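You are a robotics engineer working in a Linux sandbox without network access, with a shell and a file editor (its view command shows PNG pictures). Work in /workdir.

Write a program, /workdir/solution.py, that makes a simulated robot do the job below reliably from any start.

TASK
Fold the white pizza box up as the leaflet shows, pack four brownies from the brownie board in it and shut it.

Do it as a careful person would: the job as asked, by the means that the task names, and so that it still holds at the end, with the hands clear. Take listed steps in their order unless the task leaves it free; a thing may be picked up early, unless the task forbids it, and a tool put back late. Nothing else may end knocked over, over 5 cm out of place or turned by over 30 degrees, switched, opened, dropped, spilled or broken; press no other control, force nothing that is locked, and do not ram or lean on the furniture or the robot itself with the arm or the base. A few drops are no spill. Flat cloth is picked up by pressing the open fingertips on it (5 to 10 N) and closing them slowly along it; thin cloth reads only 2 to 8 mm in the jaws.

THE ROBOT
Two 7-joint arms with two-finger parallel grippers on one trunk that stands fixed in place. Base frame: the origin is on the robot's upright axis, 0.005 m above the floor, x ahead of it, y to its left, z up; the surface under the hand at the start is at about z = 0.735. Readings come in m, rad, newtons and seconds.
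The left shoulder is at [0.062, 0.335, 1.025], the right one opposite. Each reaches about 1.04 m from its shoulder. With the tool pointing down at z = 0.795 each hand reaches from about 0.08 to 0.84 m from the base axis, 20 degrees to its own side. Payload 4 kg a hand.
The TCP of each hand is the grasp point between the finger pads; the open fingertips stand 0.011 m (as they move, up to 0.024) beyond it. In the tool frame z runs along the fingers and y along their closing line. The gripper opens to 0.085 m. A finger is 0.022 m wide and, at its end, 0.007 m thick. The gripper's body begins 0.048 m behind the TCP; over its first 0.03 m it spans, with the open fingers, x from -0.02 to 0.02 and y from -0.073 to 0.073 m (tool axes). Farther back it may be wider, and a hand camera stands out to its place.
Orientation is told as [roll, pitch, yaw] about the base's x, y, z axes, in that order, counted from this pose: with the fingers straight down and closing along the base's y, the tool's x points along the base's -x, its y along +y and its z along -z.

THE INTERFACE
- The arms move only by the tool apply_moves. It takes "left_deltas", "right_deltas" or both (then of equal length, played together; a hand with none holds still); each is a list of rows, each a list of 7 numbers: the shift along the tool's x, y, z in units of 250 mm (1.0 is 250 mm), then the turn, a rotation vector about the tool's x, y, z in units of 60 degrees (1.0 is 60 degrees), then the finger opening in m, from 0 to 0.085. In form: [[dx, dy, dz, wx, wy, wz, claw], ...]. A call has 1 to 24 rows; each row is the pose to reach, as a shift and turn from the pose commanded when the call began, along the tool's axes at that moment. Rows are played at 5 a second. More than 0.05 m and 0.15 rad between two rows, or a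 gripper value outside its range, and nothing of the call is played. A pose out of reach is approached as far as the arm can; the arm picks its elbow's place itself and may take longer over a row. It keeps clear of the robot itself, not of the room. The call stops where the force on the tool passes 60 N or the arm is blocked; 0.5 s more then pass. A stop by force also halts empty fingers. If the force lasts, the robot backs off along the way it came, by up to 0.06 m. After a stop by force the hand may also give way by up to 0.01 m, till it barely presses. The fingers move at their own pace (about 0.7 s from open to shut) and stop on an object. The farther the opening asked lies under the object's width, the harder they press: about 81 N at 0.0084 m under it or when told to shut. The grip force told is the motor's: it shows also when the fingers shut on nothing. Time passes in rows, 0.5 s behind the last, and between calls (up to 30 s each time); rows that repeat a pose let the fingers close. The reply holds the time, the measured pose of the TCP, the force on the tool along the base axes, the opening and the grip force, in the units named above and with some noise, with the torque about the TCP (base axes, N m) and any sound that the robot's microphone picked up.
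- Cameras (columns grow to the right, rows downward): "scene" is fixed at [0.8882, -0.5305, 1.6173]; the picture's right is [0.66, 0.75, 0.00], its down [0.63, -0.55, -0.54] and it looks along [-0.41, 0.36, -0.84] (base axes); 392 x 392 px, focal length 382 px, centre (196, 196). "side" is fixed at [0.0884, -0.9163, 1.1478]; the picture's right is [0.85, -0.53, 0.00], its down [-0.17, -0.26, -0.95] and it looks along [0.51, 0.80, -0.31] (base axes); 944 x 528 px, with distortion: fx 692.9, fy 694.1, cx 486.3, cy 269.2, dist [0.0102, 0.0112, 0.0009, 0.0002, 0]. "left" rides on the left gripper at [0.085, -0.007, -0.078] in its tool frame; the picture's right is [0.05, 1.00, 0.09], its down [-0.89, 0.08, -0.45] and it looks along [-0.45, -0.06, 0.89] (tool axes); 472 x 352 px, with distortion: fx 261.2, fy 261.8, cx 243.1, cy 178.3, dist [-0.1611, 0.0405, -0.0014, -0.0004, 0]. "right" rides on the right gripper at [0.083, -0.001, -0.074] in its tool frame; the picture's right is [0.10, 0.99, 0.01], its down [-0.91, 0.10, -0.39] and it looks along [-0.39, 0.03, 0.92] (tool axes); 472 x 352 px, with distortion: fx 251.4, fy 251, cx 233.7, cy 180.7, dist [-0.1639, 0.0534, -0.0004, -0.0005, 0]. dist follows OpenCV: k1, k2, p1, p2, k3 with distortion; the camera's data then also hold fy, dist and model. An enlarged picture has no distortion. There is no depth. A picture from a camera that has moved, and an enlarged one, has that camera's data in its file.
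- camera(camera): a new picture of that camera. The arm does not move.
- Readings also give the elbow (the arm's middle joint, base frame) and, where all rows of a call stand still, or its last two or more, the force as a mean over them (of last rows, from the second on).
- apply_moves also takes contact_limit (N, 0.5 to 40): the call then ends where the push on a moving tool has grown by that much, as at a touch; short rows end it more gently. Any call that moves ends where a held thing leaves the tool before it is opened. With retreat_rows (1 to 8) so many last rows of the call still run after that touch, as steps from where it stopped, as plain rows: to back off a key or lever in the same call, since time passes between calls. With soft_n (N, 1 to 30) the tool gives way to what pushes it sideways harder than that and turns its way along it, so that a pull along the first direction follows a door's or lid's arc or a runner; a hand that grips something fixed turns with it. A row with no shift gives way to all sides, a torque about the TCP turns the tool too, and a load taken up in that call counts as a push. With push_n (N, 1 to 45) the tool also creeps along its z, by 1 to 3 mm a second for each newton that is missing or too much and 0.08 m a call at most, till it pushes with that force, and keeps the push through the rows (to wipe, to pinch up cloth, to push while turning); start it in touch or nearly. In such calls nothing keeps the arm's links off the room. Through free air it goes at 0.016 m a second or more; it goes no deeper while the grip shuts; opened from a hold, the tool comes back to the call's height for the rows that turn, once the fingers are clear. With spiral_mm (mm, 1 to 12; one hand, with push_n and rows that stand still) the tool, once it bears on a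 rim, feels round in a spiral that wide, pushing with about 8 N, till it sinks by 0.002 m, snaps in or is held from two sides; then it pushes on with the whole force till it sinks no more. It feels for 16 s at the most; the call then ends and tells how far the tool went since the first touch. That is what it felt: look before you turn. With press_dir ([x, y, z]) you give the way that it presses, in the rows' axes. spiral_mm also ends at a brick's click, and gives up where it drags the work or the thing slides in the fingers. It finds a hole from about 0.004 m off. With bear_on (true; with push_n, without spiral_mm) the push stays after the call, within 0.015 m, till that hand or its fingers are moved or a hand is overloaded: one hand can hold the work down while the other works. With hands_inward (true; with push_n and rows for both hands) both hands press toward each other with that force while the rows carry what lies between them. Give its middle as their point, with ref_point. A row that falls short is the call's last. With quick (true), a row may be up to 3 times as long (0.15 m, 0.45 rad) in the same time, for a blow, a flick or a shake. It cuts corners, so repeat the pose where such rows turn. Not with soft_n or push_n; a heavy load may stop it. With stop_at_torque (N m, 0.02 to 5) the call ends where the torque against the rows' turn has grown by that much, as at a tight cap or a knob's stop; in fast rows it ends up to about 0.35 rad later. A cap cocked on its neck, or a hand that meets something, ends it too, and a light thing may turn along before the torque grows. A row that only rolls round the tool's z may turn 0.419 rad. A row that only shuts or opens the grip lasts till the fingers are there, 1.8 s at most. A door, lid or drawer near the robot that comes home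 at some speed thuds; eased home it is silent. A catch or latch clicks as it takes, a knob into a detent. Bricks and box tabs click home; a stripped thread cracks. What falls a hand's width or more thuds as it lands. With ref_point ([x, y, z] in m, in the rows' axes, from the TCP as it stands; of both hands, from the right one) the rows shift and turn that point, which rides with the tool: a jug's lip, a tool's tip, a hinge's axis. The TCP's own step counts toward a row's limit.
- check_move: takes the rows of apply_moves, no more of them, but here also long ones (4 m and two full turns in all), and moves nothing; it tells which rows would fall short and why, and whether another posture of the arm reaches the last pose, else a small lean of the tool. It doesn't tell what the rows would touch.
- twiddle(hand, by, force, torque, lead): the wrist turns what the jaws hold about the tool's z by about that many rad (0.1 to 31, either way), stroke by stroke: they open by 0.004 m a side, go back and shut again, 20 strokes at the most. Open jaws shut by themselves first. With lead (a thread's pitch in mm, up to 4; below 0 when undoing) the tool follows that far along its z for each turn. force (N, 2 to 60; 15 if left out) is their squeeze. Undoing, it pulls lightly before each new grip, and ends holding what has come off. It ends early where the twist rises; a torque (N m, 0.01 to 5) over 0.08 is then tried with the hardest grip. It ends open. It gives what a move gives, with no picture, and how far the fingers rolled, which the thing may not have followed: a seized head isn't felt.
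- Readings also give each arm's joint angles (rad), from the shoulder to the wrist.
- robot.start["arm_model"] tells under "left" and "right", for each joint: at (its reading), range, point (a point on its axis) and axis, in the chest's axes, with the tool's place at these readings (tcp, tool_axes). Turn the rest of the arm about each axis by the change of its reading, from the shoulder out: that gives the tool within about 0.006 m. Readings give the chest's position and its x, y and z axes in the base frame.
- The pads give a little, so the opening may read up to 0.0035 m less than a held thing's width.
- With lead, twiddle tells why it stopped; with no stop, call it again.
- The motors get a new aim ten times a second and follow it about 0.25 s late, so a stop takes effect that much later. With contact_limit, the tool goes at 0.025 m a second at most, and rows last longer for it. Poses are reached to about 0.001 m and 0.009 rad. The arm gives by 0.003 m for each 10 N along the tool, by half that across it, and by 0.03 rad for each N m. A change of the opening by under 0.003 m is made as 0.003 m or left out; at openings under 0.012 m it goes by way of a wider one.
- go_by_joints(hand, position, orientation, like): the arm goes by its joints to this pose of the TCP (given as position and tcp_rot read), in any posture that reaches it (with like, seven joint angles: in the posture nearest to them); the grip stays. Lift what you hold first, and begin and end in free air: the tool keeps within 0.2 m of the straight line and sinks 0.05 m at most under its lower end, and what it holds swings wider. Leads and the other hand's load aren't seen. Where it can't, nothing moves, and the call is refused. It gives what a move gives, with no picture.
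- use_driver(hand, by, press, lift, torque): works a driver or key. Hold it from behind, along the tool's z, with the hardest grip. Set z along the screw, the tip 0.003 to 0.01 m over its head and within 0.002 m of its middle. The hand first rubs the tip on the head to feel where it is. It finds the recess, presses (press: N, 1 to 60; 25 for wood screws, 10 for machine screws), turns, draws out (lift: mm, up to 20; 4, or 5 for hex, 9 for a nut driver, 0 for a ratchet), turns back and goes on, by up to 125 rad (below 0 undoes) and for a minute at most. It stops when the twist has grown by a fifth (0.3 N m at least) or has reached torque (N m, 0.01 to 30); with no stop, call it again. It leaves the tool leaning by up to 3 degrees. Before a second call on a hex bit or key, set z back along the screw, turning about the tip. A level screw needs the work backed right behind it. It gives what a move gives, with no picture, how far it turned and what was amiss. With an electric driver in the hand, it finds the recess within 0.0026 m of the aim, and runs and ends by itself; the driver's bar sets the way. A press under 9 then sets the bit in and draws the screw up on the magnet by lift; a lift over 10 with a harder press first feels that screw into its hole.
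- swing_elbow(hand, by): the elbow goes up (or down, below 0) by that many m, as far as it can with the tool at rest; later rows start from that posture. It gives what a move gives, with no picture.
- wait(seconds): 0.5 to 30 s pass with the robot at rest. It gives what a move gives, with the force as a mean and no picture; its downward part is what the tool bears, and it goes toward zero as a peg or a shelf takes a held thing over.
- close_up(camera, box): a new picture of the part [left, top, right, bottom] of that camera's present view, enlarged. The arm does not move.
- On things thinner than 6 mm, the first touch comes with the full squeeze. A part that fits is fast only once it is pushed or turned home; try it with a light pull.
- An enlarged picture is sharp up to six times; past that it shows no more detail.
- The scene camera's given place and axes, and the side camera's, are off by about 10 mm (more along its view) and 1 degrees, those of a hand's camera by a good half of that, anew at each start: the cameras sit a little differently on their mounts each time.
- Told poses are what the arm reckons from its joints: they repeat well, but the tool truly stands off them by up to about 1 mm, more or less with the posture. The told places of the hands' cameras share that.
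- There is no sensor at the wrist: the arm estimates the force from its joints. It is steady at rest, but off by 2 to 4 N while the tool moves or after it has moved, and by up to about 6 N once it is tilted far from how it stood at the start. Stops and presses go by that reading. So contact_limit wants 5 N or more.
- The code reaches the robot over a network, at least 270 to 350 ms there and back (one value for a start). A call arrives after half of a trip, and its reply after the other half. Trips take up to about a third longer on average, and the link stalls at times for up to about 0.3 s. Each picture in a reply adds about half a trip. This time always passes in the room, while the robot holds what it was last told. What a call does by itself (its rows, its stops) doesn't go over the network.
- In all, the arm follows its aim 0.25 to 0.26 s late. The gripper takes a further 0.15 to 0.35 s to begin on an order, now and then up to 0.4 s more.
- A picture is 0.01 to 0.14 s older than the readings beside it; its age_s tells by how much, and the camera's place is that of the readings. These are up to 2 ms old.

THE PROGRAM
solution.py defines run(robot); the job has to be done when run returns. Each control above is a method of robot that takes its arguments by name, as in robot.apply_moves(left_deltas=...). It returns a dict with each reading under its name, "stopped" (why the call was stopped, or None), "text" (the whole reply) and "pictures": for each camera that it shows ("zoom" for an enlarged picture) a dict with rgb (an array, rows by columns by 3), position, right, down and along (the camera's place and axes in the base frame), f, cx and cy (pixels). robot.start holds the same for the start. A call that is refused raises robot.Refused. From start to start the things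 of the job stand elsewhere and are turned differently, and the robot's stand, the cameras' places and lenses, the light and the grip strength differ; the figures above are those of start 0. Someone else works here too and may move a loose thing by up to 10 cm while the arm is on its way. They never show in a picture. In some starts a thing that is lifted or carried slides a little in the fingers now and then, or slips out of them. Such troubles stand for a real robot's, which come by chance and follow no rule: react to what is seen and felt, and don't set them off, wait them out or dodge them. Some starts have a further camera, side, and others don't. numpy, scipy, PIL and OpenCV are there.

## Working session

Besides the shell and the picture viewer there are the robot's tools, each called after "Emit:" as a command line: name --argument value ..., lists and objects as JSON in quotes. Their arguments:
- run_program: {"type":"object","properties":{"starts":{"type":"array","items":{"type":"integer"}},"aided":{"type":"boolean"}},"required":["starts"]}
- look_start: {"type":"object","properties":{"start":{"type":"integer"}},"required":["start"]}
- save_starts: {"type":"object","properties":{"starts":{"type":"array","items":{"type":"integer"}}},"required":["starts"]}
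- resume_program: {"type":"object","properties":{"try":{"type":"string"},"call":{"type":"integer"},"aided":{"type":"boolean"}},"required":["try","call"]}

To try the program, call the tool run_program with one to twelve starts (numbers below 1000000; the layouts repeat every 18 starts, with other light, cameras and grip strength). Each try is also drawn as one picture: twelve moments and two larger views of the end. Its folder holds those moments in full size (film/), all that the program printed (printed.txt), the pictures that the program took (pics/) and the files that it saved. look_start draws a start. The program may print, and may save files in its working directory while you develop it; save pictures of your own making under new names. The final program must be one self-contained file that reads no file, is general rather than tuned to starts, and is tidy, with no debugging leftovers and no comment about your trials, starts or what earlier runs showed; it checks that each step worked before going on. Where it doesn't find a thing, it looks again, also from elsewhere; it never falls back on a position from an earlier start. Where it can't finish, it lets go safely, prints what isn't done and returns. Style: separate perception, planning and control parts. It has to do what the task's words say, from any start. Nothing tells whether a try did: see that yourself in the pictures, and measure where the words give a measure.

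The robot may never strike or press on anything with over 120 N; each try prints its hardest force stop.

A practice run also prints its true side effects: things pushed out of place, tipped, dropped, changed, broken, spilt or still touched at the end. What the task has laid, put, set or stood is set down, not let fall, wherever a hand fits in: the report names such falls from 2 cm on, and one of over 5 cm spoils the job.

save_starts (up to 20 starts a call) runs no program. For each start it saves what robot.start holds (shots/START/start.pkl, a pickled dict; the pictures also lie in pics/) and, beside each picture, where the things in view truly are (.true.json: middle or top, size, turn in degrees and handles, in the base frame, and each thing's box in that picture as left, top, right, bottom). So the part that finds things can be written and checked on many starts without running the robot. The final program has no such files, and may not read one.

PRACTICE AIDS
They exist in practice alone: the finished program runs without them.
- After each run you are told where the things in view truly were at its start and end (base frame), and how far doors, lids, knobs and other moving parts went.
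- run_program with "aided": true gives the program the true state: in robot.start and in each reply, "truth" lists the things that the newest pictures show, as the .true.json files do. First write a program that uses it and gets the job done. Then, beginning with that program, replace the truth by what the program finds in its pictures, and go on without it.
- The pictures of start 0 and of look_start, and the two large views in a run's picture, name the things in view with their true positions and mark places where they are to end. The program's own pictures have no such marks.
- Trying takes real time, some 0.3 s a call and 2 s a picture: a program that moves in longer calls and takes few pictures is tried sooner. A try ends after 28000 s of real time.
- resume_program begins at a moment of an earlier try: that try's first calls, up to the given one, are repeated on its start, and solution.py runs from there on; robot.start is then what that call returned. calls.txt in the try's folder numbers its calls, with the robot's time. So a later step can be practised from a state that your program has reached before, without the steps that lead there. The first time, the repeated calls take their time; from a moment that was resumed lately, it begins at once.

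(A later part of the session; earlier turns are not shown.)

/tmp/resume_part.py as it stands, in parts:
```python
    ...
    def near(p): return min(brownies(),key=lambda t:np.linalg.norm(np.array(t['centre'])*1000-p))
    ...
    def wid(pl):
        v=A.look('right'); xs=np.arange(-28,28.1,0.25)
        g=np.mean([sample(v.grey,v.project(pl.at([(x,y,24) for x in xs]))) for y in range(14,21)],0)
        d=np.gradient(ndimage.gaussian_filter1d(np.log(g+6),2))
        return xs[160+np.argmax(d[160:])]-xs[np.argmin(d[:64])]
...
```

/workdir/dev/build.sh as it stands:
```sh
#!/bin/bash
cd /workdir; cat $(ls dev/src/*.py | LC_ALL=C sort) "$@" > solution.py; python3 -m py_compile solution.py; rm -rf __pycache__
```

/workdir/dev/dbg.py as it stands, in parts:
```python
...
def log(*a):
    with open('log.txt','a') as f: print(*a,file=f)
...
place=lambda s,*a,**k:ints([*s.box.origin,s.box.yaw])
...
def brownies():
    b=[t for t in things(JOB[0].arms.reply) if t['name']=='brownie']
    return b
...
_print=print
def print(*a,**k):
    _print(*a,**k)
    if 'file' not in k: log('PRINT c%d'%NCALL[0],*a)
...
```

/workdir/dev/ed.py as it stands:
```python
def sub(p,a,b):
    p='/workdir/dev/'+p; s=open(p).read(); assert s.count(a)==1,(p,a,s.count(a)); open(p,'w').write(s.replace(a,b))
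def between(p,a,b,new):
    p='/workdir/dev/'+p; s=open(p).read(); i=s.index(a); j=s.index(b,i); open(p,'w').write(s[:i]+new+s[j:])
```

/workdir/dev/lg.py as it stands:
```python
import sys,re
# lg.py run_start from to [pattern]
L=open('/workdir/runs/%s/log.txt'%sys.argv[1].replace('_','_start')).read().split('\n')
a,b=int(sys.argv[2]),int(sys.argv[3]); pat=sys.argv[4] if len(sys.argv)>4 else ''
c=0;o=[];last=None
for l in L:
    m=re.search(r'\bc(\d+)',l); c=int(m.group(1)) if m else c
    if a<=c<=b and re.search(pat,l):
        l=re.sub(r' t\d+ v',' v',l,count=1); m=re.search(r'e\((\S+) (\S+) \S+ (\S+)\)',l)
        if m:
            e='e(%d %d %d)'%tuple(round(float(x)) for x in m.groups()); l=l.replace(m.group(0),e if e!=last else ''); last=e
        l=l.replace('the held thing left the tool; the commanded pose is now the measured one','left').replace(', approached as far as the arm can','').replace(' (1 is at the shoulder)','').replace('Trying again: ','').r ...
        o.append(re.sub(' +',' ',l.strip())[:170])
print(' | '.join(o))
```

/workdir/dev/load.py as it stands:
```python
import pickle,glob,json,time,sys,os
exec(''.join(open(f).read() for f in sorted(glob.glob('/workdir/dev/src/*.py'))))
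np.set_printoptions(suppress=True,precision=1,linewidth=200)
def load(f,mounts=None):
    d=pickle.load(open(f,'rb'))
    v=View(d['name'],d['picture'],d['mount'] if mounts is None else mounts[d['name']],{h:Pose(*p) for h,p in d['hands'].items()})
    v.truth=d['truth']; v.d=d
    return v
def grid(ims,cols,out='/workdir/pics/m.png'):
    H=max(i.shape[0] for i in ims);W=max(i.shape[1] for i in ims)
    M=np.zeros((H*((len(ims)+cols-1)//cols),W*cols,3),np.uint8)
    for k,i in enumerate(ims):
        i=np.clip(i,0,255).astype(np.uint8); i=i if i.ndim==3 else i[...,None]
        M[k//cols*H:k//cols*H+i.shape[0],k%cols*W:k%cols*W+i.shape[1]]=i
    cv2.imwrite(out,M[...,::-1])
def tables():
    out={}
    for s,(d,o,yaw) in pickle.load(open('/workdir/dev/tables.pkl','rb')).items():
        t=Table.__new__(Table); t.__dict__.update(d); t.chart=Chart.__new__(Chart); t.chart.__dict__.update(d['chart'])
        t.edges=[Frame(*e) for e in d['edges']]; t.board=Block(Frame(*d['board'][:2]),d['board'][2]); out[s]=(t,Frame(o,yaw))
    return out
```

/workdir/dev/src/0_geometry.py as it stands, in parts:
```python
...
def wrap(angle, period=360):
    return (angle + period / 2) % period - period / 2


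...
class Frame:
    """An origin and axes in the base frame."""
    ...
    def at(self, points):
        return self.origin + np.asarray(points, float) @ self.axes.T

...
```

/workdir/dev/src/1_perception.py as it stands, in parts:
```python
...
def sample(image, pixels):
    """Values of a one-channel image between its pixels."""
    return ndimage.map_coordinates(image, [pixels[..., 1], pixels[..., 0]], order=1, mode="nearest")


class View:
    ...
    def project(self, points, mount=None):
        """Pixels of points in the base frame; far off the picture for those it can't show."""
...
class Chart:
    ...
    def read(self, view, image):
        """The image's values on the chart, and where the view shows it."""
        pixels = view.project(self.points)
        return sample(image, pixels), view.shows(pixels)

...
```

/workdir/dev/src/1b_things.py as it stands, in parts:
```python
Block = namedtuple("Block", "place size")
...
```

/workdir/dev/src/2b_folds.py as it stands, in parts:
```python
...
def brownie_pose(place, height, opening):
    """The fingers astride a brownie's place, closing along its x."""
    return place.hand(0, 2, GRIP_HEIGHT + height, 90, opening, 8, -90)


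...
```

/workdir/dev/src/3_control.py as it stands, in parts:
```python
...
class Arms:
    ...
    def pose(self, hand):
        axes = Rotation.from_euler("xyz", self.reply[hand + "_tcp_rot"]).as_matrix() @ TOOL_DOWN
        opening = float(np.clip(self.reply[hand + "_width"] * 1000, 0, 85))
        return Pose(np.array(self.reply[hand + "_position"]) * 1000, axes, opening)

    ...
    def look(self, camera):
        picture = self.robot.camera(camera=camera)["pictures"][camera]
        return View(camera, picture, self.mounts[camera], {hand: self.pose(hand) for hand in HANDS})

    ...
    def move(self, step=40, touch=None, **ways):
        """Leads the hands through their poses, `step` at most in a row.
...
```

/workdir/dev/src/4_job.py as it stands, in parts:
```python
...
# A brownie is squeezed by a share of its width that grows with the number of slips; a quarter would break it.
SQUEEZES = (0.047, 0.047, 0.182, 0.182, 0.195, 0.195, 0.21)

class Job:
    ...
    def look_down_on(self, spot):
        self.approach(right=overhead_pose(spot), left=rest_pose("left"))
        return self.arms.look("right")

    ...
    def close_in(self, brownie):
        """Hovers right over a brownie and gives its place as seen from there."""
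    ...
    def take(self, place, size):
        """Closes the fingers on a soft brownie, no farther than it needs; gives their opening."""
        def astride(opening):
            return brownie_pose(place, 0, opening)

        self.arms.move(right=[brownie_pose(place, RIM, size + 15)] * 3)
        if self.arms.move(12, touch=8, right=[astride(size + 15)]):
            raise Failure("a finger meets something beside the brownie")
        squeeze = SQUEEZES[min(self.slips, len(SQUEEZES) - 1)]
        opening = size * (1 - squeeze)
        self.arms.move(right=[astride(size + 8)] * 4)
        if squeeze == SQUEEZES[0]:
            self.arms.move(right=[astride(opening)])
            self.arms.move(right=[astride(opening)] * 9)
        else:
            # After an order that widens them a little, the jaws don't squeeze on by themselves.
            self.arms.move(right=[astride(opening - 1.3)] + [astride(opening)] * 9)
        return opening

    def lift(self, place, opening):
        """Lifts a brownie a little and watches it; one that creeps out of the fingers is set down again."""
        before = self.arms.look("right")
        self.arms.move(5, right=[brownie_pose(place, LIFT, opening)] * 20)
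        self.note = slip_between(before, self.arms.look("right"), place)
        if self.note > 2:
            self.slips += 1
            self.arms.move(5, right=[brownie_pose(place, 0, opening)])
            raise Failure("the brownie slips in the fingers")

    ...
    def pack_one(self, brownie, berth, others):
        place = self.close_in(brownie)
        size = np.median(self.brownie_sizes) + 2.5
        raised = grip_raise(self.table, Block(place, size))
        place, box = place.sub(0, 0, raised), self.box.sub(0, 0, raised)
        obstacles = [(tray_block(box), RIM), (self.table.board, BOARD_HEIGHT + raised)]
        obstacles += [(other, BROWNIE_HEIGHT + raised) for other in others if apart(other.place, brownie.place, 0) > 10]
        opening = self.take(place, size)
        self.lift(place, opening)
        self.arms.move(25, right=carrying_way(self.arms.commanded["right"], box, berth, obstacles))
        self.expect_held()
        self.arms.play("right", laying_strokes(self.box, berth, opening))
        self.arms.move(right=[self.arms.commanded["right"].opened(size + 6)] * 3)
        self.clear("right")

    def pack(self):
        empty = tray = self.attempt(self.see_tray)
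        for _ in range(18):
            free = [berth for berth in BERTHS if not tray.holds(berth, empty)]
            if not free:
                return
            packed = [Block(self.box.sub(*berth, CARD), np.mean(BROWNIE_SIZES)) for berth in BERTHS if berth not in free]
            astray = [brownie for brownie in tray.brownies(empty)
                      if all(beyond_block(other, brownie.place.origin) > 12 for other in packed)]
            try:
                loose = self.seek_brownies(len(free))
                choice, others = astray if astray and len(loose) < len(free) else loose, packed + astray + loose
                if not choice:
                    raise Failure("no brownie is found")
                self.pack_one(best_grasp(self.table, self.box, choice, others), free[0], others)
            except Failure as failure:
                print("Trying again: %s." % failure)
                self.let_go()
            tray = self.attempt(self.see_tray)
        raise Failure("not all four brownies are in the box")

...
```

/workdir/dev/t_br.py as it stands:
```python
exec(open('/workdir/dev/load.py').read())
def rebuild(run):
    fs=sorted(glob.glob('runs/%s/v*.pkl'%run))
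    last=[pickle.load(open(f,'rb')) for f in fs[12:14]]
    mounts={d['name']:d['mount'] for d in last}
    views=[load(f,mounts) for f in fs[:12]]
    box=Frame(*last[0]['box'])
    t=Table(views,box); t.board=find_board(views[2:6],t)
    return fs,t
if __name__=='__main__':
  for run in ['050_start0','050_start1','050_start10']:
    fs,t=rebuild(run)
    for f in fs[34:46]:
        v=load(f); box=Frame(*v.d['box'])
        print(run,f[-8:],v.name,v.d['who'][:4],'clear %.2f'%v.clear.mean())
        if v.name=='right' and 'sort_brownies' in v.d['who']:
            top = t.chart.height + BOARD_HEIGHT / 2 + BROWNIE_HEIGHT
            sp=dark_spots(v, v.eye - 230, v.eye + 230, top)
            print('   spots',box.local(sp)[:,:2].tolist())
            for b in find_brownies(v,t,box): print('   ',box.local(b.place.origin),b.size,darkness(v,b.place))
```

```bash
cd /workdir && python3 - <<'EOF'
import re
L=open('runs/114_start2/log.txt').read().split('\n')
for name,ks in (('single',(18,19,20,21)),('three',(2,3,4))):
    for i,l in enumerate(L):
        if any(l.startswith('%s %d '%(name,k)) for k in ks): print(L[i-1][:40] if '!' in l else '',l)
for name in ('two','two+'):
    R=[l.split() for l in L if l.startswith(name+' ')]
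    print(name,'! first',sum('!' in r[-1] for r in R[::2]),'! second',sum('!' in r[-1] for r in R[1::2]))
    import numpy as np
    for part in (R[::2],R[1::2]):
        a=np.array([[float(r[2]),float(r[3]),float(r[4][1:])] for r in part]); a=a[np.argsort(a[:,0])]
        print(' | '.join('%.2f→%.1f±%.1f g%.1f'%(c[:,0].mean(),np.median(c[:,1]),c[:,1].std(),c[:,2].mean()) for c in np.array_split(a,7)))
print([re.search(r'row (\d+)',l).group(1) for l in L if 'stopped in' in l])
EOF
```

```text
  ! c91 stopped in row 5 (right hand): t single 18 40.38 40.80 g1.7 !
  ! c96 stopped in row 6 (right hand): t single 19 39.93 40.00 g1.7 !
  ! c101 stopped in row 8 (right hand):  single 20 39.54 40.40 g0.9 !
 single 21 39.58 39.60 g0.6 
 three 2 46.35 46.70 g1.1 
 three 2 42.95 42.80 g0.7 
 three 2 39.55 40.00 g1.0 
 three 3 46.73 47.20 g1.8 
  ! c506 stopped in row 2 (right hand):  three 3 43.33 43.60 g0.9 !
  ! c508 stopped in row 5 (right hand):  three 3 39.93 40.80 g1.2 !!
 three 4 47.18 47.60 g0.0 
 three 4 43.78 43.60 g0.1 
 three 4 40.38 40.80 g0.8 
two ! first 7 ! second 10
44.02→44.2±0.7 g1.2 | 44.11→44.4±0.3 g1.1 | 44.29→44.6±0.3 g0.9 | 44.50→44.6±0.2 g1.2 | 44.70→44.8±1.0 g1.0 | 44.89→45.2±0.7 g0.9 | 44.98→45.2±0.6 g0.9
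39.52→39.4±0.3 g1.4 | 39.61→39.6±0.3 g1.3 | 39.79→39.6±0.2 g1.2 | 40.00→39.6±0.3 g1.3 | 40.20→40.0±0.4 g1.1 | 40.39→40.4±0.2 g1.0 | 40.48→40.4±0.3 g1.2
two+ ! first 6 ! second 11
44.02→44.0±0.7 g0.9 | 44.11→44.4±0.3 g1.2 | 44.29→44.4±0.3 g1.1 | 44.50→44.8±1.1 g0.9 | 44.70→44.8±0.7 g1.1 | 44.89→45.2±0.2 g1.0 | 44.98→45.2±0.2 g0.8
39.62→39.2±0.2 g1.4 | 39.71→39.4±0.3 g1.4 | 39.89→39.6±0.3 g1.2 | 40.10→39.6±0.2 g1.4 | 40.30→39.8±0.3 g1.3 | 40.49→40.0±0.3 g1.3 | 40.58→40.4±0.3 g1.3
['5', '5', '5', '5', '9', '5', '5', '9', '5', '6', '8', '3', '4', '4', '4', '4', '1', '4', '4', '4', '4', '2', '2', '5', '4', '4', '3', '4', '4', '1', '4', '3', '4', '3', '2']
```

```bash
cd /workdir && python3 - <<'EOF'
s=open('/tmp/ex2').read()
s=s.replace("""        A.move(right=[P(-16)]*8); s=wid(pl); log('wid',s)
""","""        c=NCALL[0]; w=size-qs[-1]-r; A.move(5,right=[brownie_pose(pl,10,w)]*14); sl=10+(t['centre'][2]-near(pl.origin)['centre'][2])*1000
        A.move(5,right=[brownie_pose(pl,0,w)]); e+='?'*(NCALL[0]-c-2); ds.append(w-A.pose('right').opening); log('slip',sl,ds[-1])
        if sl>2.5: e+='s'
        A.move(right=[P(-16)]*6); s=wid(pl); log('wid',s)
""").replace("e+='!'*(NCALL[0]-c-1)","e+=str(len(ds)+1)*(NCALL[0]-c-1)").replace("+0.2))<1 ","+0.1))<1.1 ")
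open('/tmp/ex2','w').write(s)
EOF
python3 dev/resume.py 100_2:60:271 "N=50; PATS=[('two',[[3.5]*4,[8]*6]),('three',[[1.2]*4,[4.6]*4,[8]*6]),('two+',[[3.5]*4,[8.3]*4+[7.9]*3]),('twob',[[4.6]*4,[8.6]*6])]
$(cat /tmp/ex2)"
```

```text
[('100_2:60:271', 597.7)]
```

Emit:
resume_program --try "100_start2" --call 271 --aided true

```text
start 2: the program ran to its end; ended at 2549 s after 1041 calls; force stops 0; side effects: brownie broken; brownie broken; brownie broken; the hand isn't clear of brownie; picture: runs/115_start2/film.png
truly, at the start (base frame, m): white pizza box middle [0.477, 0.198, 0.736], turned -92.0 degrees; brownie middle [0.445, -0.04, 0.761], turned -142.0 degrees; white pizza box inside top [0.479, 0.198, 0.737], turned -92.0 degrees; brownie middle [0.418, -0.147, 0.761], turned 60.0 degrees; brownie middle [0.503, -0.207, 0.761], turned -26.0 degrees; brownie middle [0.539, -0.077, 0.761], turned -102.0 degrees; brownie board middle [0.472, -0.126, 0.741], turned 67.0 degrees; white pizza box back wall middle [0.575, 0.194, 0.736], turned to -0.0 degrees (shut 90.0, open 0.0); white pizza box right side middle [0.473, 0.09, 0.736], turned to 0.0 degrees (shut 90.0, open 0.0); white pizza box right back ear middle [0.57, 0.086, 0.736], turned to 0.0 degrees (shut 90.0, open 0.0); box leaflet middle [0.759, -0.16, 0.867], turned -87.0 degrees; white pizza box front wall middle [0.379, 0.202, 0.736], turned to -0.0 degrees (shut 90.0, open 0.0); white pizza box left side middle [0.481, 0.306, 0.736], turned to 0.0 degrees (shut 90.0, open 0.0); white pizza box left back ear middle [0.579, 0.302, 0.736], turned to 0.0 degrees (shut 90.0, open 0.0); white pizza box lid middle [0.668, 0.191, 0.736], turned to 0.0 degrees (shut 90.0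, open 0.0); white pizza box right front ear middle [0.372, 0.094, 0.736], turned to -0.0 degrees (shut 90.0, open 0.0)
truly, at the end (base frame, m): white pizza box middle [0.46, 0.241, 0.736], turned -20.0 degrees; brownie middle [0.451, -0.044, 0.761], turned -142.0 degrees; white pizza box inside top [0.46, 0.243, 0.737], turned -20.0 degrees; brownie middle [0.418, -0.145, 0.761], turned 60.0 degrees; brownie middle [0.504, -0.197, 0.761], turned -26.0 degrees; brownie middle [0.539, -0.076, 0.761], turned -102.0 degrees; brownie board middle [0.472, -0.126, 0.741], turned 67.0 degrees; white pizza box lid flap middle [0.509, 0.377, 0.912], turned to 48.9 degrees (shut 90.0, open 0.0); white pizza box left lid wing middle [0.424, 0.38, 0.836], turned to 94.5 degrees (shut 90.0, open 0.0); white pizza box lid middle [0.505, 0.366, 0.829], turned to 39.0 degrees (shut 90.0, open 0.0); white pizza box right lid wing middle [0.577, 0.324, 0.836], turned to 89.5 degrees (shut 90.0, open 0.0); box leaflet middle [0.759, -0.16, 0.867], turned -87.0 degrees; white pizza box front wall middle [0.433, 0.169, 0.758], turned to 89.4 degrees (shut 90.0, open 0.0); white pizza box wall top middle [0.435, 0.172, 0.78], turned to 80.5 degrees (shut 90.0, open 0.0); white pizza box inner wall middle [0.436, 0.176, 0.759], turned to 98.4 degrees (shut 90.0, open 0.0); white pizza box left back ear middle [0.425, 0.33, 0.758], turned to 92.5 degrees (shut 90.0, open 0.0)
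truly, parts that move: white pizza box back wall turns from 90 (shut) to 0 (open) degrees: -0 at the start, -0 to 34.1 on the way, 34.1 at the end; white pizza box right side turns from 90 (shut) to 0 (open) degrees: 0 at the start, 0 to 88.6 on the way, 88.6 at the end; white pizza box right back ear turns from 90 (shut) to 0 (open) degrees: 0 at the start, 0 to 95 on the way, 95 at the end; white pizza box front wall turns from 90 (shut) to 0 (open) degrees: -0 at the start, -0 to 89.4 on the way, 89.4 at the end; white pizza box left side turns from 90 (shut) to 0 (open) degrees: 0 at the start, 0 to 88.6 on the way, 88.6 at the end; white pizza box left back ear turns from 90 (shut) to 0 (open) degrees: 0 at the start, 0 to 92.5 on the way, 92.5 at the end; white pizza box lid turns from 90 (shut) to 0 (open) degrees: 0 at the start, 0 to 39 on the way, 39 at the end; white pizza box right front ear turns from 90 (shut) to 0 (open) degrees: -0 at the start, -0 to -0 on the way, -0 at the end
two 44.5 49 ?....1..[-2]..........(+2.3 +0.5 +0.5)2...(+1.7 -0.1 -0.1)(+2.1 -0.0 -0.0)2....1.(+2.0 +0.3 +0.3).(+1.6 -0.1 -0.1)?s....12..?s.12.(+2.1 +0.3 +0.3)2.(+2.1 +0.4 +0.4)?s(+0.2 -0.3 -1.2).?s.....2s.[-4]s.[-4]
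three 45.25 13 ..1.2...2......3s.[-5]?s.[-5]
two+ 45.25 49 (+1.7 +0.1 +0.1)......(+8.6 +0.2 +0.2)1...2...(+2.0 +0.4 +0.4)..1...(+1.7 +0.0 +0.0)....2......1...(+1.9 -0.2 -0.2)..1...1..1.1.......
twob 45.25 22 ......(+1.9 -0.1 -0.1)1...?s.?s..2(+1.9 -0.0 -0.0)....2s(+1.8 -0.2 -0.6)..2s(+2.2 -0.6 -1.0)[-6]s.[-6]
```

```bash
cd /workdir && cat > /tmp/ex3 <<'EOF'
j.look_down_on(j.table.board.place.origin)
B=[t for t in brownies()]
def near(p): return min(brownies(),key=lambda t:np.linalg.norm(np.array(t['centre'])*1000-p))
def plc(t): return Frame([*np.array(t['centre'][:2])*1000,t['foot_top_z'][0]*1000],wrap(t['yaw'],90))
def wid(pl):
    v=A.look('right'); xs=np.arange(-28,28.1,0.25)
    g=np.mean([sample(v.grey,v.project(pl.at([(x,y,24) for x in xs]))) for y in range(14,21)],0)
    d=np.gradient(ndimage.gaussian_filter1d(np.log(g+6),2))
    return xs[160+np.argmax(d[160:])]-xs[np.argmin(d[:64])]
for t,(name,calls) in zip(B,PATS):
    j.look_down_on(j.table.board.place.origin)
    pl=plc(t); size=t['size'][0]*1000; j.close_in(Block(pl,48)); o=''
    P=lambda q:brownie_pose(pl,0,size-q)
    A.move(12,right=[P(-16)]*6); s0=wid(pl); D=[]; A.move(right=[P(-8)]*4)
    for k in range(N):
        e=''; r=0.5*np.sin(k)
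        for i,qs in enumerate(calls):
            c=NCALL[0]; A.move(right=[P(q+r) for q in qs]); e+=str(i+1)*(NCALL[0]-c-1)
        d=size-A.pose('right').opening-max(qs)-r; D.append(d)
        o+=e+('.' if abs(d+0.2)<1 else '(%+.1f)'%d)
        if k%6==5:
            A.move(right=[P(-16)]*8); s=wid(pl); pl=plc(near(pl.origin))
            if s<s0-3: o+='[%.0f]'%(s-s0); break
        A.move(right=[P(-8)]*4)
    _print(name,k,'%.2f±%.2f'%(np.mean(D),np.std(D)),o)
EOF
python3 dev/resume.py 100_2:60:271 "N=120; S=[8.5]*3+[8.1]*2+[7.7]*4; PATS=[('s3',[S]),('one call',[[3.7]*3+S]),('s4',[[8.5]+S]),('two calls',[[3.7]*3+[3.3]*2,S])]
$(cat /tmp/ex3)"
```

```text
[('100_2:60:271', 597.7)]
```

Emit:
resume_program --try "100_start2" --call 271 --aided true

```text
start 2: the program ran to its end; ended at 1893 s after 588 calls; force stops 0; side effects: brownie broken; brownie broken; brownie broken; the hand isn't clear of brownie; picture: runs/116_start2/film.png
truly, at the start (base frame, m): white pizza box middle [0.477, 0.198, 0.736], turned -92.0 degrees; brownie middle [0.445, -0.04, 0.761], turned -142.0 degrees; white pizza box inside top [0.479, 0.198, 0.737], turned -92.0 degrees; brownie middle [0.418, -0.147, 0.761], turned 60.0 degrees; brownie middle [0.503, -0.207, 0.761], turned -26.0 degrees; brownie middle [0.539, -0.077, 0.761], turned -102.0 degrees; brownie board middle [0.472, -0.126, 0.741], turned 67.0 degrees; white pizza box back wall middle [0.575, 0.194, 0.736], turned to -0.0 degrees (shut 90.0, open 0.0); white pizza box right side middle [0.473, 0.09, 0.736], turned to 0.0 degrees (shut 90.0, open 0.0); white pizza box right back ear middle [0.57, 0.086, 0.736], turned to 0.0 degrees (shut 90.0, open 0.0); box leaflet middle [0.759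, -0.16, 0.867], turned -87.0 degrees; white pizza box front wall middle [0.379, 0.202, 0.736], turned to -0.0 degrees (shut 90.0, open 0.0); white pizza box left side middle [0.481, 0.306, 0.736], turned to 0.0 degrees (shut 90.0, open 0.0); white pizza box left back ear middle [0.579, 0.302, 0.736], turned to 0.0 degrees (shut 90.0, open 0.0); white pizza box lid middle [0.668, 0.191, 0.736], turned to 0.0 degrees (shut 90.0, open 0.0); white pizza box right front ear middle [0.372, 0.094, 0.736], turned to -0.0 degrees (shut 90.0, open 0.0)
truly, at the end (base frame, m): white pizza box middle [0.46, 0.241, 0.736], turned -20.0 degrees; brownie middle [0.444, -0.039, 0.761], turned -142.0 degrees; white pizza box inside top [0.46, 0.243, 0.737], turned -20.0 degrees; brownie middle [0.426, -0.133, 0.761], turned 60.0 degrees; brownie middle [0.504, -0.204, 0.761], turned -26.0 degrees; brownie middle [0.539, -0.06, 0.761], turned -102.0 degrees; brownie board middle [0.472, -0.126, 0.741], turned 67.0 degrees; white pizza box lid flap middle [0.509, 0.377, 0.912], turned to 48.9 degrees (shut 90.0, open 0.0); white pizza box left lid wing middle [0.424, 0.38, 0.836], turned to 94.5 degrees (shut 90.0, open 0.0); white pizza box lid middle [0.505, 0.366, 0.829], turned to 39.0 degrees (shut 90.0, open 0.0); white pizza box right lid wing middle [0.577, 0.324, 0.836], turned to 89.5 degrees (shut 90.0, open 0.0); box leaflet middle [0.759, -0.16, 0.867], turned -87.0 degrees; white pizza box front wall middle [0.433, 0.169, 0.758], turned to 89.4 degrees (shut 90.0, open 0.0); white pizza box wall top middle [0.435, 0.172, 0.78], turned to 80.5 degrees (shut 90.0, open 0.0); white pizza box inner wall middle [0.436, 0.176, 0.759], turned to 98.4 degrees (shut 90.0,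 open 0.0); white pizza box right side middle [0.541, 0.211, 0.758], turned to 88.6 degrees (shut 90.0, open 0.0)
truly, parts that move: white pizza box back wall turns from 90 (shut) to 0 (open) degrees: -0 at the start, -0 to 34.1 on the way, 34.1 at the end; white pizza box right side turns from 90 (shut) to 0 (open) degrees: 0 at the start, 0 to 88.6 on the way, 88.6 at the end; white pizza box right back ear turns from 90 (shut) to 0 (open) degrees: 0 at the start, 0 to 95 on the way, 95 at the end; white pizza box front wall turns from 90 (shut) to 0 (open) degrees: -0 at the start, -0 to 89.4 on the way, 89.4 at the end; white pizza box left side turns from 90 (shut) to 0 (open) degrees: 0 at the start, 0 to 88.6 on the way, 88.6 at the end; white pizza box left back ear turns from 90 (shut) to 0 (open) degrees: 0 at the start, 0 to 92.5 on the way, 92.5 at the end; white pizza box lid turns from 90 (shut) to 0 (open) degrees: 0 at the start, 0 to 39 on the way, 39 at the end; white pizza box right front ear turns from 90 (shut) to 0 (open) degrees: -0 at the start, -0 to -0 on the way, -0 at the end
s3 5 -0.31±0.36 ......[-6]
one call 119 -0.03±0.39 ........................1.........................1.................1.......(-1.5)...............(-1.3)................1............1.1.
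s4 11 -0.49±0.45 1......(-1.7).....[-5]
two calls 65 -0.03±0.26 ................2..1.2...........2.2...................................[-6]
```

```bash
cd /workdir && python3 - <<'EOF'
exec(open('dev/ed.py').read())
sub('src/4_job.py','SQUEEZES = (0.047, 0.047, 0.182, 0.182, 0.195, 0.195, 0.21)','SQUEEZES = (0.1, 0.125, 0.15, 0.165, 0.175, 0.175, 0.185)')
between('src/4_job.py','        squeeze = SQUEEZES[min(','        return opening\n','''        opening = size * (1 - SQUEEZES[min(self.slips, len(SQUEEZES) - 1)])
        self.arms.move(right=[astride(size + 8)] * 4)
        # Two short steps keep the force low, and after a slightly wider order the jaws don't squeeze on.
        self.arms.move(right=[astride(opening + 4.8)] * 3 + [astride(opening)] * 3 + [astride(opening + 0.5)] * 6)
''')
sub('src/4_job.py','        return opening\n','        return opening + 0.5\n')
sub('src/4_job.py','if self.note > 2:','if self.note > 2.5:')
sub('src/4_job.py','np.median(self.brownie_sizes) + 2.5','np.median(self.brownie_sizes) + 2.2')
sub('src/4_job.py','for _ in range(18):','for _ in range(22):')
EOF
for s in 45 49; do python3 dev/lg.py 103_$s 0 300 '!|PRINT'; done; python3 dev/lg.py 100_0 0 300 '!|PRINT'; python3 dev/lg.py 103_38 0 120 | cut -c1-1200; python3 dev/lg.py 103_40 340 380 'close|PRINT';python3 dev/lg.py 103_52 280 420 'close|PRINT'
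```

```text
! c155 stopped in row 2 (right hand): left | ! c164 stopped in row 3 (right hand): left | ! c169 click,click | ! c170 stopped in row 2 (left hand): the force on the tool passed its limit at 60 N (the readings are from after the stop); the commanded pose is now the measured one | PRINT c170 an arm was stopped: stopped in row 2 (left hand): the force on the tool passed its limit at 60 N (the readings are from after the stop); the commanded pose is  | ! c249 stopped in row 6 (left hand): left
! c153 stopped in row 2 (right hand): left | ! c167 click,click | ! c168 stopped in row 3 (left hand): the force on the tool passed its limit at 60 N (the readings are from after the stop); the commanded pose is now the measured one | PRINT c168 an arm was stopped: stopped in row 3 (left hand): the force on the tool passed its limit at 60 N (the readings are from after the stop); the commanded pose is 
! c152 stopped in row 2 (right hand): left | ! c167 stopped in row 3 (left hand): the force on the tool passed its limit at 60 N (the readings are from after the stop); the commanded pose is now the measured one | PRINT c167 an arm was stopped: stopped in row 3 (left hand): the force on the tool passed its limit at 60 N (the readings are from after the stop); the commanded pose is  | ! c183 click,click
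c0 slide_to_station ? 'NoneType' object has no attribute 'origin' | c31 v14 locate 1.00 e(0 -1 0) | c31 v14 survey 478,198,734,-92 | c31 v14 slide_to_station 478,198,734,-92 | c37 v16 begin 0,0,33 gl0.94 e(-1 -1 0) | c44 v16 play l w60.3 g0 e(2 -1 0) LS=81 | c49 v18 locate 1.00 e(0 -1 0) | c58 v20 locate 1.00 e(0 -2 0) | c58 v20 slide_to_station 429,250,734,-105 | c64 v22 begin 0,0,36 gl1.00 | c71 v22 play r w60.1 g0 e(-4 -1 0) RS=17 | c76 v24 locate 1.00 e(0 -2 0) | PRINT c76 a side wall doesn't stand. | c81 v26 locate 1.00 | c81 v26 slide_to_station 430,254,734,-105 | c87 v28 begin 1,0,35 gl1.00 | c94 v28 play r w60.1 g0 e(-2 -1 1) RS=82 | c99 v30 locate 1.00 e(0 -2 0) | c99 v30 slide_to_station 430,256,734,-104 | c106 v32 begin -1,0,34 gl0.77 e(-1 -1 0) | c110 v32 play l w0.0 g78 LFE=75 LS=75 | c114 v32 play l w0.0 g77 LBE=92 LS=68 | c117 v32 play l w0.0 g77 e(1 0 0) LS=82
PRINT c340 the brownie slips in the fingers. | c361 v88 close_in (45,-58,13 y-3 s43.3/45 t0)(50,-76,13 y-10 s48.3/45 t0) e(0 0 0) | PRINT c361 the brownie isn't where it was. | c374 v93 close_in (1,0,13 y-4 s43.3/45 t0)(0,0,13 y-2 s42.8/45 t0)
c284 v65 close_in (0,0,13 y0 s42.4/45 t0)(0,0,13 y0 s41.9/45 t0) e(0 0 0) | c316 v74 close_in (53,-17,13 y-4 s42.4/45 t0)(44,-38,13 y-19 s51.5/45 t0) | PRINT c316 the brownie isn't where it was. | c329 v79 close_in (2,0,13 y0 s42.8/45 t0)(0,0,13 y-1 s42.4/45 t0) | c354 v86 close_in (0,0,13 y0 s41.9/45 t0)(-1,0,13 y0 s41.9/45 t0) | c377 v93 close_in (0,0,13 y-1 s42.4/45 t0)(0,0,13 y-2 s42.4/45 t0) | PRINT c419 the lid isn't shut.
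```

```bash
cd /workdir && python3 dev/lg.py 103_45 146 200 | cut -c1-1900; python3 dev/lg.py 100_0 158 170| cut -c1-900; cat dev/src/2c_places.py
```

```text
c148 v40 begin 1,0,38 gl0.90 e(0 -1 0) | ! c155 stopped in row 2 (right hand): left | ! c164 stopped in row 3 (right hand): left | c168 v40 play r w9.4 g29 z7 89.9/71.2/109.0 tab(-6.00 2.71) w9.4 F(-2,3) e(1 -1 0) FW=89 IW=109 LFE=89 LS=88 RFE=89 RS=88 WT=71 | ! c169 click,click | ! c170 stopped in row 2 (left hand): the force on the tool passed its limit at 60 N (the readings are from after the stop); the commanded pose is now the measured one | c170 v40 play r w18.4 g0 z7 89.4/80.0/98.9 tab(-7.24 1.81) w18.4 F(1,2) e(-2 1 -2) IW=98 WT=80 | PRINT c170 an arm was stopped: stopped in row 2 (left hand): the force on the tool passed its limit at 60 N (the readings are from after the stop); the commanded pose is  | c177 v42 locate 1.00 e(0 0 0) | c177 v42 slide_to_station 521,188,750,-96 | c177 v42 front_stands 1.0 | c183 v44 begin 1,-2,40 gl1.00 | c185 v44 play r w9.4 g49 z8 89.7/80.0/100.5 tab(-6.02 1.76) w9.4 F(3,2) | c188 v44 play r w26.3 g0 z76 89.3/86.3/92.7 tab(-7.26 1.11) w26.3 F(2,2) e(-1 -1 0) IW=92 WT=86 | c193 v46 locate 1.00 e(0 0 0)
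c165 v40 play r w9.2 g58 z10 89.9/71.4/108.9 tab(-5.93 2.68) w9.2 F(-6,6) e(-1 0 0) FW=89 IW=108 LFE=89 LS=88 RFE=89 RS=88 WT=71 | ! c167 stopped in row 3 (left hand): the force on the tool passed its limit at 60 N (the readings are from after the stop); the commanded pose is now the measured one | c167 v40 play r w18.4 g0 z9 89.4/79.4/99.5 tab(-7.23 1.88) w18.4 F(0,-1) e(-2 0 0) IW=99 WT=79 | PRINT c167 an arm was stopped: stopped in row 3 (left hand): the force on the tool passed its limit at 60 N (the readings are from after the stop); the commanded pose is 


# Where the box has to lie for the folds, and how the other hand holds it down.

Work = namedtuple("Work", "hand parts stances")
Station = namedtuple("Station", "place outline grips")


def stances(spots, headings, lean=25):
    return [(x, y, toward + roll, lean, toward) for (x, y), toward, roll in itertools.product(spots, headings, (0, 180))]


def side_stances(side):
    return stances([(-side * 40, 0)], outward(-side) + np.array([0, -30, 30, -60, 60]))


def near_hand(side):
    return "right" if side > 0 else "left"


def side_work(side, hand, camera):
    return Work(hand, [partial(side_strokes, side=side, camera=camera)], side_stances(side))


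def ears_work(side):
    parts = [partial(ear_strokes, side=side, end=end) for end in BOTH] + [partial(upright_strokes, side=side)]
    return Work(near_hand(side), parts, side_stances(side))


def lid_work(*lid):
    return Work("left", [lambda box: lid_lift_strokes(box, *lid), back_wall_strokes], TRAY_STANCES)


def wing_work(side, creased=False):
    parts = (wing_grasp_strokes, wing_turn_strokes, wing_flatten_strokes, wing_release_strokes)
    return Work("left", [partial(part, side=side) for part in parts[2 * creased:]], TRAY_STANCES)


TRAY_STANCES = (stances([(0, -25)], (-90, -120, -60), 20) + stances([(25, 0)], (0, -30), 20)
                + stances([(28, -10)], [-38], 27))
FRONT_WORK = Work("right", [front_lift_strokes, front_roll_strokes],
                  stances([(0, 45), (-20, 38)], (135, 155)))
FLAP_WORK = Work("left", [flap_grasp_strokes, flap_turn_strokes], TRAY_STANCES)
SHUTTING_WORK = Work("right", [lambda box: [stroke for hand, stroke in shutting_turns(box) if hand == "right"]], [])
PACKING_WORK = Work("right", [partial(laying_strokes, berth=berth, opening=40) for berth in BERTHS], [])


def margin(table, hand, poses, shifts=np.zeros(3)):
    """What is left of reach, of room round the hand and of table under low fingers, for each shift."""
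    middles, radii = (np.concatenate(part) for part in zip(*(pose.spheres() for pose in poses)))
    middles = middles + np.asarray(shifts)[..., None, :]
    aloft = 10 * np.maximum(middles[..., 2] - table.chart.height - 15, 0)
    room = np.minimum(table.clearance(middles) - radii + 10, 2 * table.from_edge(middles) + aloft)
    return np.minimum(reach_margin(hand, poses, shifts), room.min(axis=-1))


def work_margins(table, box, work, shifts=np.zeros(3)):
    """Margins of the working hand, and of the holding hand in each of its stances."""
    poses = poses_of([stroke for part in work.parts for stroke in part(box)])[::2]
    holding = [pressing_pose(box, *stance) for stance in work.stances]
    gaps = arm_gaps(work.hand, poses, holding)
    return margin(table, work.hand, poses, shifts), np.array(
        [np.minimum(margin(table, OTHER[work.hand], [pose], shifts), gap) for pose, gap in zip(holding, gaps)])


def work_margin(table, box, work, shifts=np.zeros(3)):
    working, holding = work_margins(table, box, work, shifts)
    return np.minimum(working, holding.max(axis=0)) if work.stances else working


def best_stance(table, box, work):
    return work.stances[np.minimum(work_margins(table, box, work)[1], 35).argmax()]


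def best_side(table, box, sides):
    """The side wall to raise next, and the work that does it with the most room."""
    options = [(side, side_work(side, hand, camera)) for side in sides
               for hand in (near_hand(side), near_hand(-side)) for camera in (90, -90)]
    return max(options, key=lambda option: min(work_margin(table, box, option[1]), 35))


def best_place(table, works, outline, yaws):
    """The place for the box that leaves these works the most room."""
    middle = np.array([480, 160, table.chart.height])
    shifts = np.array([(x, y, 0) for x in range(-90, 140, 10) for y in range(-140, 150, 10)])
    floor = np.array([(x * SIDE_X, y * END_Y, 0) for x in BOTH for y in BOTH])
    best = (np.inf, None)
    for yaw in yaws:
        box = Frame(middle, yaw)
        card, corners = (box.at(points) + shifts[:, None] for points in (outline, floor))
        margins = [work_margin(table, box, work, shifts) for work in works]
        margins += [2 * table.clearance(card).min(axis=1) - 20, table.from_edge(card).min(axis=1) + 50,
                    2 * table.from_edge(corners).min(axis=1) + 10]
        strain = np.exp(-np.clip(margins, -300, 100) / 12).sum(axis=0)
        if strain.min() < best[0]:
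            best = (strain.min(), Frame(middle + shifts[strain.argmin()], yaw))
    return best[1]


def sliding_way(table, grips, outline, start, goal):
    """The grip and the places by which the box is slid to open ground, turned there and slid to the goal."""
    pivot = (outline.min(axis=0) + outline.max(axis=0)) / 2
    first, last = start.at(pivot), goal.at(pivot)
    yaws = start.yaw + wrap(goal.yaw - start.yaw) * np.clip(np.arange(-4, 13) / 8, 0, 1)
    best = (np.inf, None)
    for x, y in itertools.product(range(-120, 121, 30), range(-60, 181, 30)):
        via = (first + last) / 2 + (x, y, 0)
        middles = np.vstack([np.linspace(first, via, 5), [via] * 7, np.linspace(via, last, 5)])
        places = [Frame(middle, yaw).sub(*-pivot) for middle, yaw in zip(middles, yaws)]
        card = np.array([place.at(outline) for place in places])
        room = np.concatenate([table.clearance(card).min(axis=1), table.from_edge(card).min(axis=1) + 25])
        cost = np.exp(-room / 10).sum() + np.linalg.norm(np.diff(middles, axis=0), axis=1).sum() / 500
        for grip in grips:
            strain = cost + 10 * np.exp(-margin(table, grip.hand, [grip.pose(place) for place in places]) / 15)
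            if strain < best[0]:
                best = (strain, (grip, places))
    return best[1]


class WallGrip(namedtuple("WallGrip", "hand x y z camera thickness")):
    """A hold on a standing wall, by which the box is slid."""

    def pose(self, box, play=-2, lift=0):
        return box.hand(self.x, self.y, self.z + lift, self.camera, self.thickness + play)


def side_grips(side):
    return [WallGrip(hand, side * SIDE_X, 0, 18, camera, CARD) for hand in HANDS for camera in (90, -90)]


TRAY_GRIPS = [WallGrip("right", 0, 3.5 - END_Y, 31, camera, 3 * CARD) for camera in (180, 0)]


def fingers_round(brownie):
    """Middles of the open fingers, astride a brownie along its x."""
    return brownie.place.at([(x * (brownie.size / 2 + 12), y, 0) for x in BOTH for y in (-10, 0, 10)])


def grip_raise(table, brownie):
    """A brownie that lies at the board's foot is taken so much higher up that the fingers clear the board."""
    level = table.chart.height + BOARD_HEIGHT
    return level - brownie.place.origin[2] if beyond_block(table.board, fingers_round(brownie)).min() < 9 else 0.0


def best_grasp(table, box, brownies, others):
    """The brownie to take next, its place turned so that the fingers have most room on its x."""
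    def merit(brownie):
        place, fingers = brownie.place, fingers_round(brownie)
        rooms = [beyond_block(other, fingers).min() for other in others if apart(other.place, place, 0) > 10]
        rooms += [20, np.abs(beyond_block(tray_block(box), fingers)).min(),
                  margin(table, "right", [brownie_pose(place, height, 70) for height in (45, 70)])]
        turned = abs(wrap(place.yaw - box.yaw))
        if over_tray(box, place.origin):
            return min(rooms) - 10 * max(turned - 50, 0)
        return min(rooms) - grip_raise(table, brownie) / 2 - turned / 30 - 8 * over_tray(box, place.at((0, 50, 0)))

    return max((Block(place.sub(0, 0, yaw=by), size) for place, size in brownies for by in range(0, 360, 90)), key=merit)
```

```bash
cd /workdir && cat dev/src/2a_planning.py && sed -n '/def take/,/def expect_held/p' dev/src/4_job.py && cat dev/t_br.py | head -20
```

```text
# ------------------------------------------------------------------------- planning

Stroke = namedtuple("Stroke", "poses step dwell", defaults=(40, 0))
SHOULDER = {"left": np.array([60.0, 335.0, 1025.0]), "right": np.array([60.0, -335.0, 1025.0])}
UPPER_ARM, FOREARM, WRIST = 421.0, 314.0, 310.0


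def divided(start, poses, step, most_turn=0.14):
    """The way through the poses, cut into rows."""
    rows = []
    for pose in poses:
        rotation = Rotation.from_matrix(start.axes.T @ pose.axes).as_rotvec()
        shift = pose.tcp - start.tcp
        count = int(np.ceil(max(np.linalg.norm(shift) / step, np.linalg.norm(rotation) / most_turn, 0.5) - 1e-6))
        rows += [Pose(start.tcp + shift * k / count,
                      start.axes @ Rotation.from_rotvec(rotation * k / count).as_matrix(), pose.opening)
                 for k in range(1, count)] + [pose]
        start = pose
    return rows


def lean_and_roll(hand, pose):
    """The hand's lean as a rotation vector, and its camera's heading, counted round from the arm's."""
    axis = np.cross(UP, -pose.axes[:, 2])
    lean = axis / max(np.linalg.norm(axis), 1e-9) * np.arccos(np.clip(-pose.axes[2, 2], -1, 1))
    camera = heading(Rotation.from_rotvec(-lean).apply(pose.axes[:, 0]))
    arm = heading(pose.tcp - WRIST * pose.axes[:, 2] - SHOULDER[hand])
    return lean, arm + wrap(camera - arm)


def free_way(hand, start, goal):
    """Poses on the straight line to the goal, on which the camera never faces its shoulder."""
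    (lean0, roll0), (lean1, roll1) = lean_and_roll(hand, start), lean_and_roll(hand, goal)
    count = int(abs(roll1 - roll0) // 60) + 1
    return [Pose(start.tcp + (goal.tcp - start.tcp) * t,
                 Rotation.from_rotvec(lean0 + (lean1 - lean0) * t).as_matrix()
                 @ turn("z", roll0 + (roll1 - roll0) * t + 180) @ TOOL_DOWN, goal.opening)
            for t in np.arange(1, count) / count] + [goal]


def elbows(hand, wrists):
    """Where the elbow stands for these wrist places, if it is as high as it can be."""
    line = wrists - SHOULDER[hand]
    length = np.linalg.norm(line, axis=-1, keepdims=True)
    way = line / length
    along = np.clip((length ** 2 + UPPER_ARM ** 2 - FOREARM ** 2) / (2 * length), -UPPER_ARM, UPPER_ARM)
    across = UP - way * way[..., 2:]
    across /= np.linalg.norm(across, axis=-1, keepdims=True)
    return SHOULDER[hand] + along * way + np.sqrt(UPPER_ARM ** 2 - along ** 2) * across


def reach_margin(hand, poses, shifts=np.zeros(3)):
    """How much reach is left at the worst of the poses, for each shift of them; a degree counts 2 mm."""
    fingers, camera = (np.array([pose.axes[:, k] for pose in poses]) for k in (2, 0))
    wrists = np.array([pose.tcp for pose in poses]) - WRIST * fingers + np.asarray(shifts)[..., None, :]
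    length = np.linalg.norm(wrists - SHOULDER[hand], axis=-1)
    forearm = wrists - elbows(hand, wrists)
    forearm /= np.linalg.norm(forearm, axis=-1, keepdims=True)
    bend = np.degrees(np.arccos(np.clip((forearm * fingers).sum(axis=-1), -1, 1)))
    roll = np.degrees(np.arctan2((forearm * np.cross(fingers, camera)).sum(axis=-1), (forearm * camera).sum(axis=-1)))
    roll_left = 172 - np.abs(roll) + 3 * np.maximum(25 - bend, 0)
    return np.min([733 - length, length - 250, 3 * (116 - bend), 2 * roll_left], axis=(0, -1))


def arm_give(hand, pose):
    """How the arm yields to a force, in mm for each newton: pushed up, it also swings outward."""
    line = pose.tips - SHOULDER[hand]
    reach, axes = np.linalg.norm(line[:2]), turn("z", heading(line))
    swing = np.clip((reach - 190) / 1200, 0.06, 0.27)
    return axes @ np.array([[0.6, 0, swing], [0, 0.6, 0], [swing, 0, 0.14 + reach / 1170]]) @ axes.T


def arm_spheres(hand, pose):
    wrist = pose.tcp - WRIST * pose.axes[:, 2]
    elbow = elbows(hand, wrist)
    links = np.vstack([np.linspace(SHOULDER[hand], elbow, 8), np.linspace(elbow, wrist, 7)])
    middles, radii = pose.spheres()
    return np.vstack([middles, links]), np.concatenate([radii, np.full(len(links), 52)])


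def arm_gaps(hand, poses, other_poses):
    """The room between one arm in all these poses and the other arm in each of its own."""
    middles, radii = (np.concatenate(part) for part in zip(*(arm_spheres(hand, pose) for pose in poses)))
    others = [arm_spheres(OTHER[hand], pose) for pose in other_poses]
    return [(cdist(middles, other) - radii[:, None] - other_radii).min() + 30 for other, other_radii in others]


def poses_of(strokes):
    return [pose for stroke in strokes for pose in stroke.poses]


def survey_poses(hand, shift):
    side, y = (1, 300) if hand == "left" else (-1, -200)
    room = Frame(shift)
    return [room.hand(560, y, 1150, 0, 85, 45, 180), room.hand(480, y, 1060, 0, 85, 10, 180),
            room.hand(460, y, 1060, side * 85, 85)]


def rest_pose(hand):
    return Frame().hand(480, 400 if hand == "left" else -250, 1020, -60 if hand == "left" else 60, 85)


def lookout_poses(spot, height):
    """Both hands over a spot, their cameras facing each other."""
    middle = Frame((np.clip(spot[0], 420, 640), np.clip(spot[1], 40, 250), spot[2]), -90)
    return {hand: middle.hand(side * 125, 0, height, outward(-side), 85, 15, outward(side))
            for hand, side in zip(HANDS, BOTH)}


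def overhead_pose(spot):
    """The right hand's camera looks straight down on this spot."""
    return Frame(spot, -15).hand(0, -40, 235, 90, 85, 22, -90)


def search_spots(board, box):
    """The board, then the way from it to the box and the ground on both sides, as far as the arm gets."""
    way = np.linspace(board, box, 4)
    beside = [spot + (shift, 0, 0) for spot in way[::2] for shift in (120, -120)] + [board - (0, 120, 0)]
    return [board] + [spot for spot in [*way[1:], *beside] if reach_margin("right", [overhead_pose(spot)]) > 0]


def hover_pose(hand, spot, height, swing=0.0, lean=0.0):
    """Over a spot or as near as the arm gets at ease, the camera swung out of the arm's line."""
    line = (spot - SHOULDER[hand]) * (1, 1, 0)
    length = np.linalg.norm(line)
    x, y, _ = SHOULDER[hand] + line * np.clip(length, 400 + 330 * sind(lean), 620 + 330 * sind(lean)) / length
    return Frame((x, y, spot[2]), heading(line) + swing).hand(0, 0, height, 0, 85, lean, 180)

    def take(self, place, size):
        """Closes the fingers on a soft brownie, no farther than it needs; gives their opening."""
        def astride(opening):
            return brownie_pose(place, 0, opening)

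        self.arms.move(right=[brownie_pose(place, RIM, size + 15)] * 3)
        if self.arms.move(12, touch=8, right=[astride(size + 15)]):
            raise Failure("a finger meets something beside the brownie")
        opening = size * (1 - SQUEEZES[min(self.slips, len(SQUEEZES) - 1)])
        self.arms.move(right=[astride(size + 8)] * 4)
        # Two short steps keep the force low, and after a slightly wider order the jaws don't squeeze on.
        self.arms.move(right=[astride(opening + 4.8)] * 3 + [astride(opening)] * 3 + [astride(opening + 0.5)] * 6)
        return opening + 0.5

    def lift(self, place, opening):
        """Lifts a brownie a little and watches it; one that creeps out of the fingers is set down again."""
        before = self.arms.look("right")
        self.arms.move(5, right=[brownie_pose(place, LIFT, opening)] * 20)
        self.note = slip_between(before, self.arms.look("right"), place)
        if self.note > 2.5:
            self.slips += 1
            self.arms.move(5, right=[brownie_pose(place, 0, opening)])
            raise Failure("the brownie slips in the fingers")

    def expect_held(self):
exec(open('/workdir/dev/load.py').read())
def rebuild(run):
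    fs=sorted(glob.glob('runs/%s/v*.pkl'%run))
    last=[pickle.load(open(f,'rb')) for f in fs[12:14]]
    mounts={d['name']:d['mount'] for d in last}
    views=[load(f,mounts) for f in fs[:12]]
    box=Frame(*last[0]['box'])
    t=Table(views,box); t.board=find_board(views[2:6],t)
    return fs,t
if __name__=='__main__':
  for run in ['050_start0','050_start1','050_start10']:
    fs,t=rebuild(run)
    for f in fs[34:46]:
        v=load(f); box=Frame(*v.d['box'])
        print(run,f[-8:],v.name,v.d['who'][:4],'clear %.2f'%v.clear.mean())
        if v.name=='right' and 'sort_brownies' in v.d['who']:
            top = t.chart.height + BOARD_HEIGHT / 2 + BROWNIE_HEIGHT
            sp=dark_spots(v, v.eye - 230, v.eye + 230, top)
            print('   spots',box.local(sp)[:,:2].tolist())
            for b in find_brownies(v,t,box): print('   ',box.local(b.place.origin),b.size,darkness(v,b.place))
```

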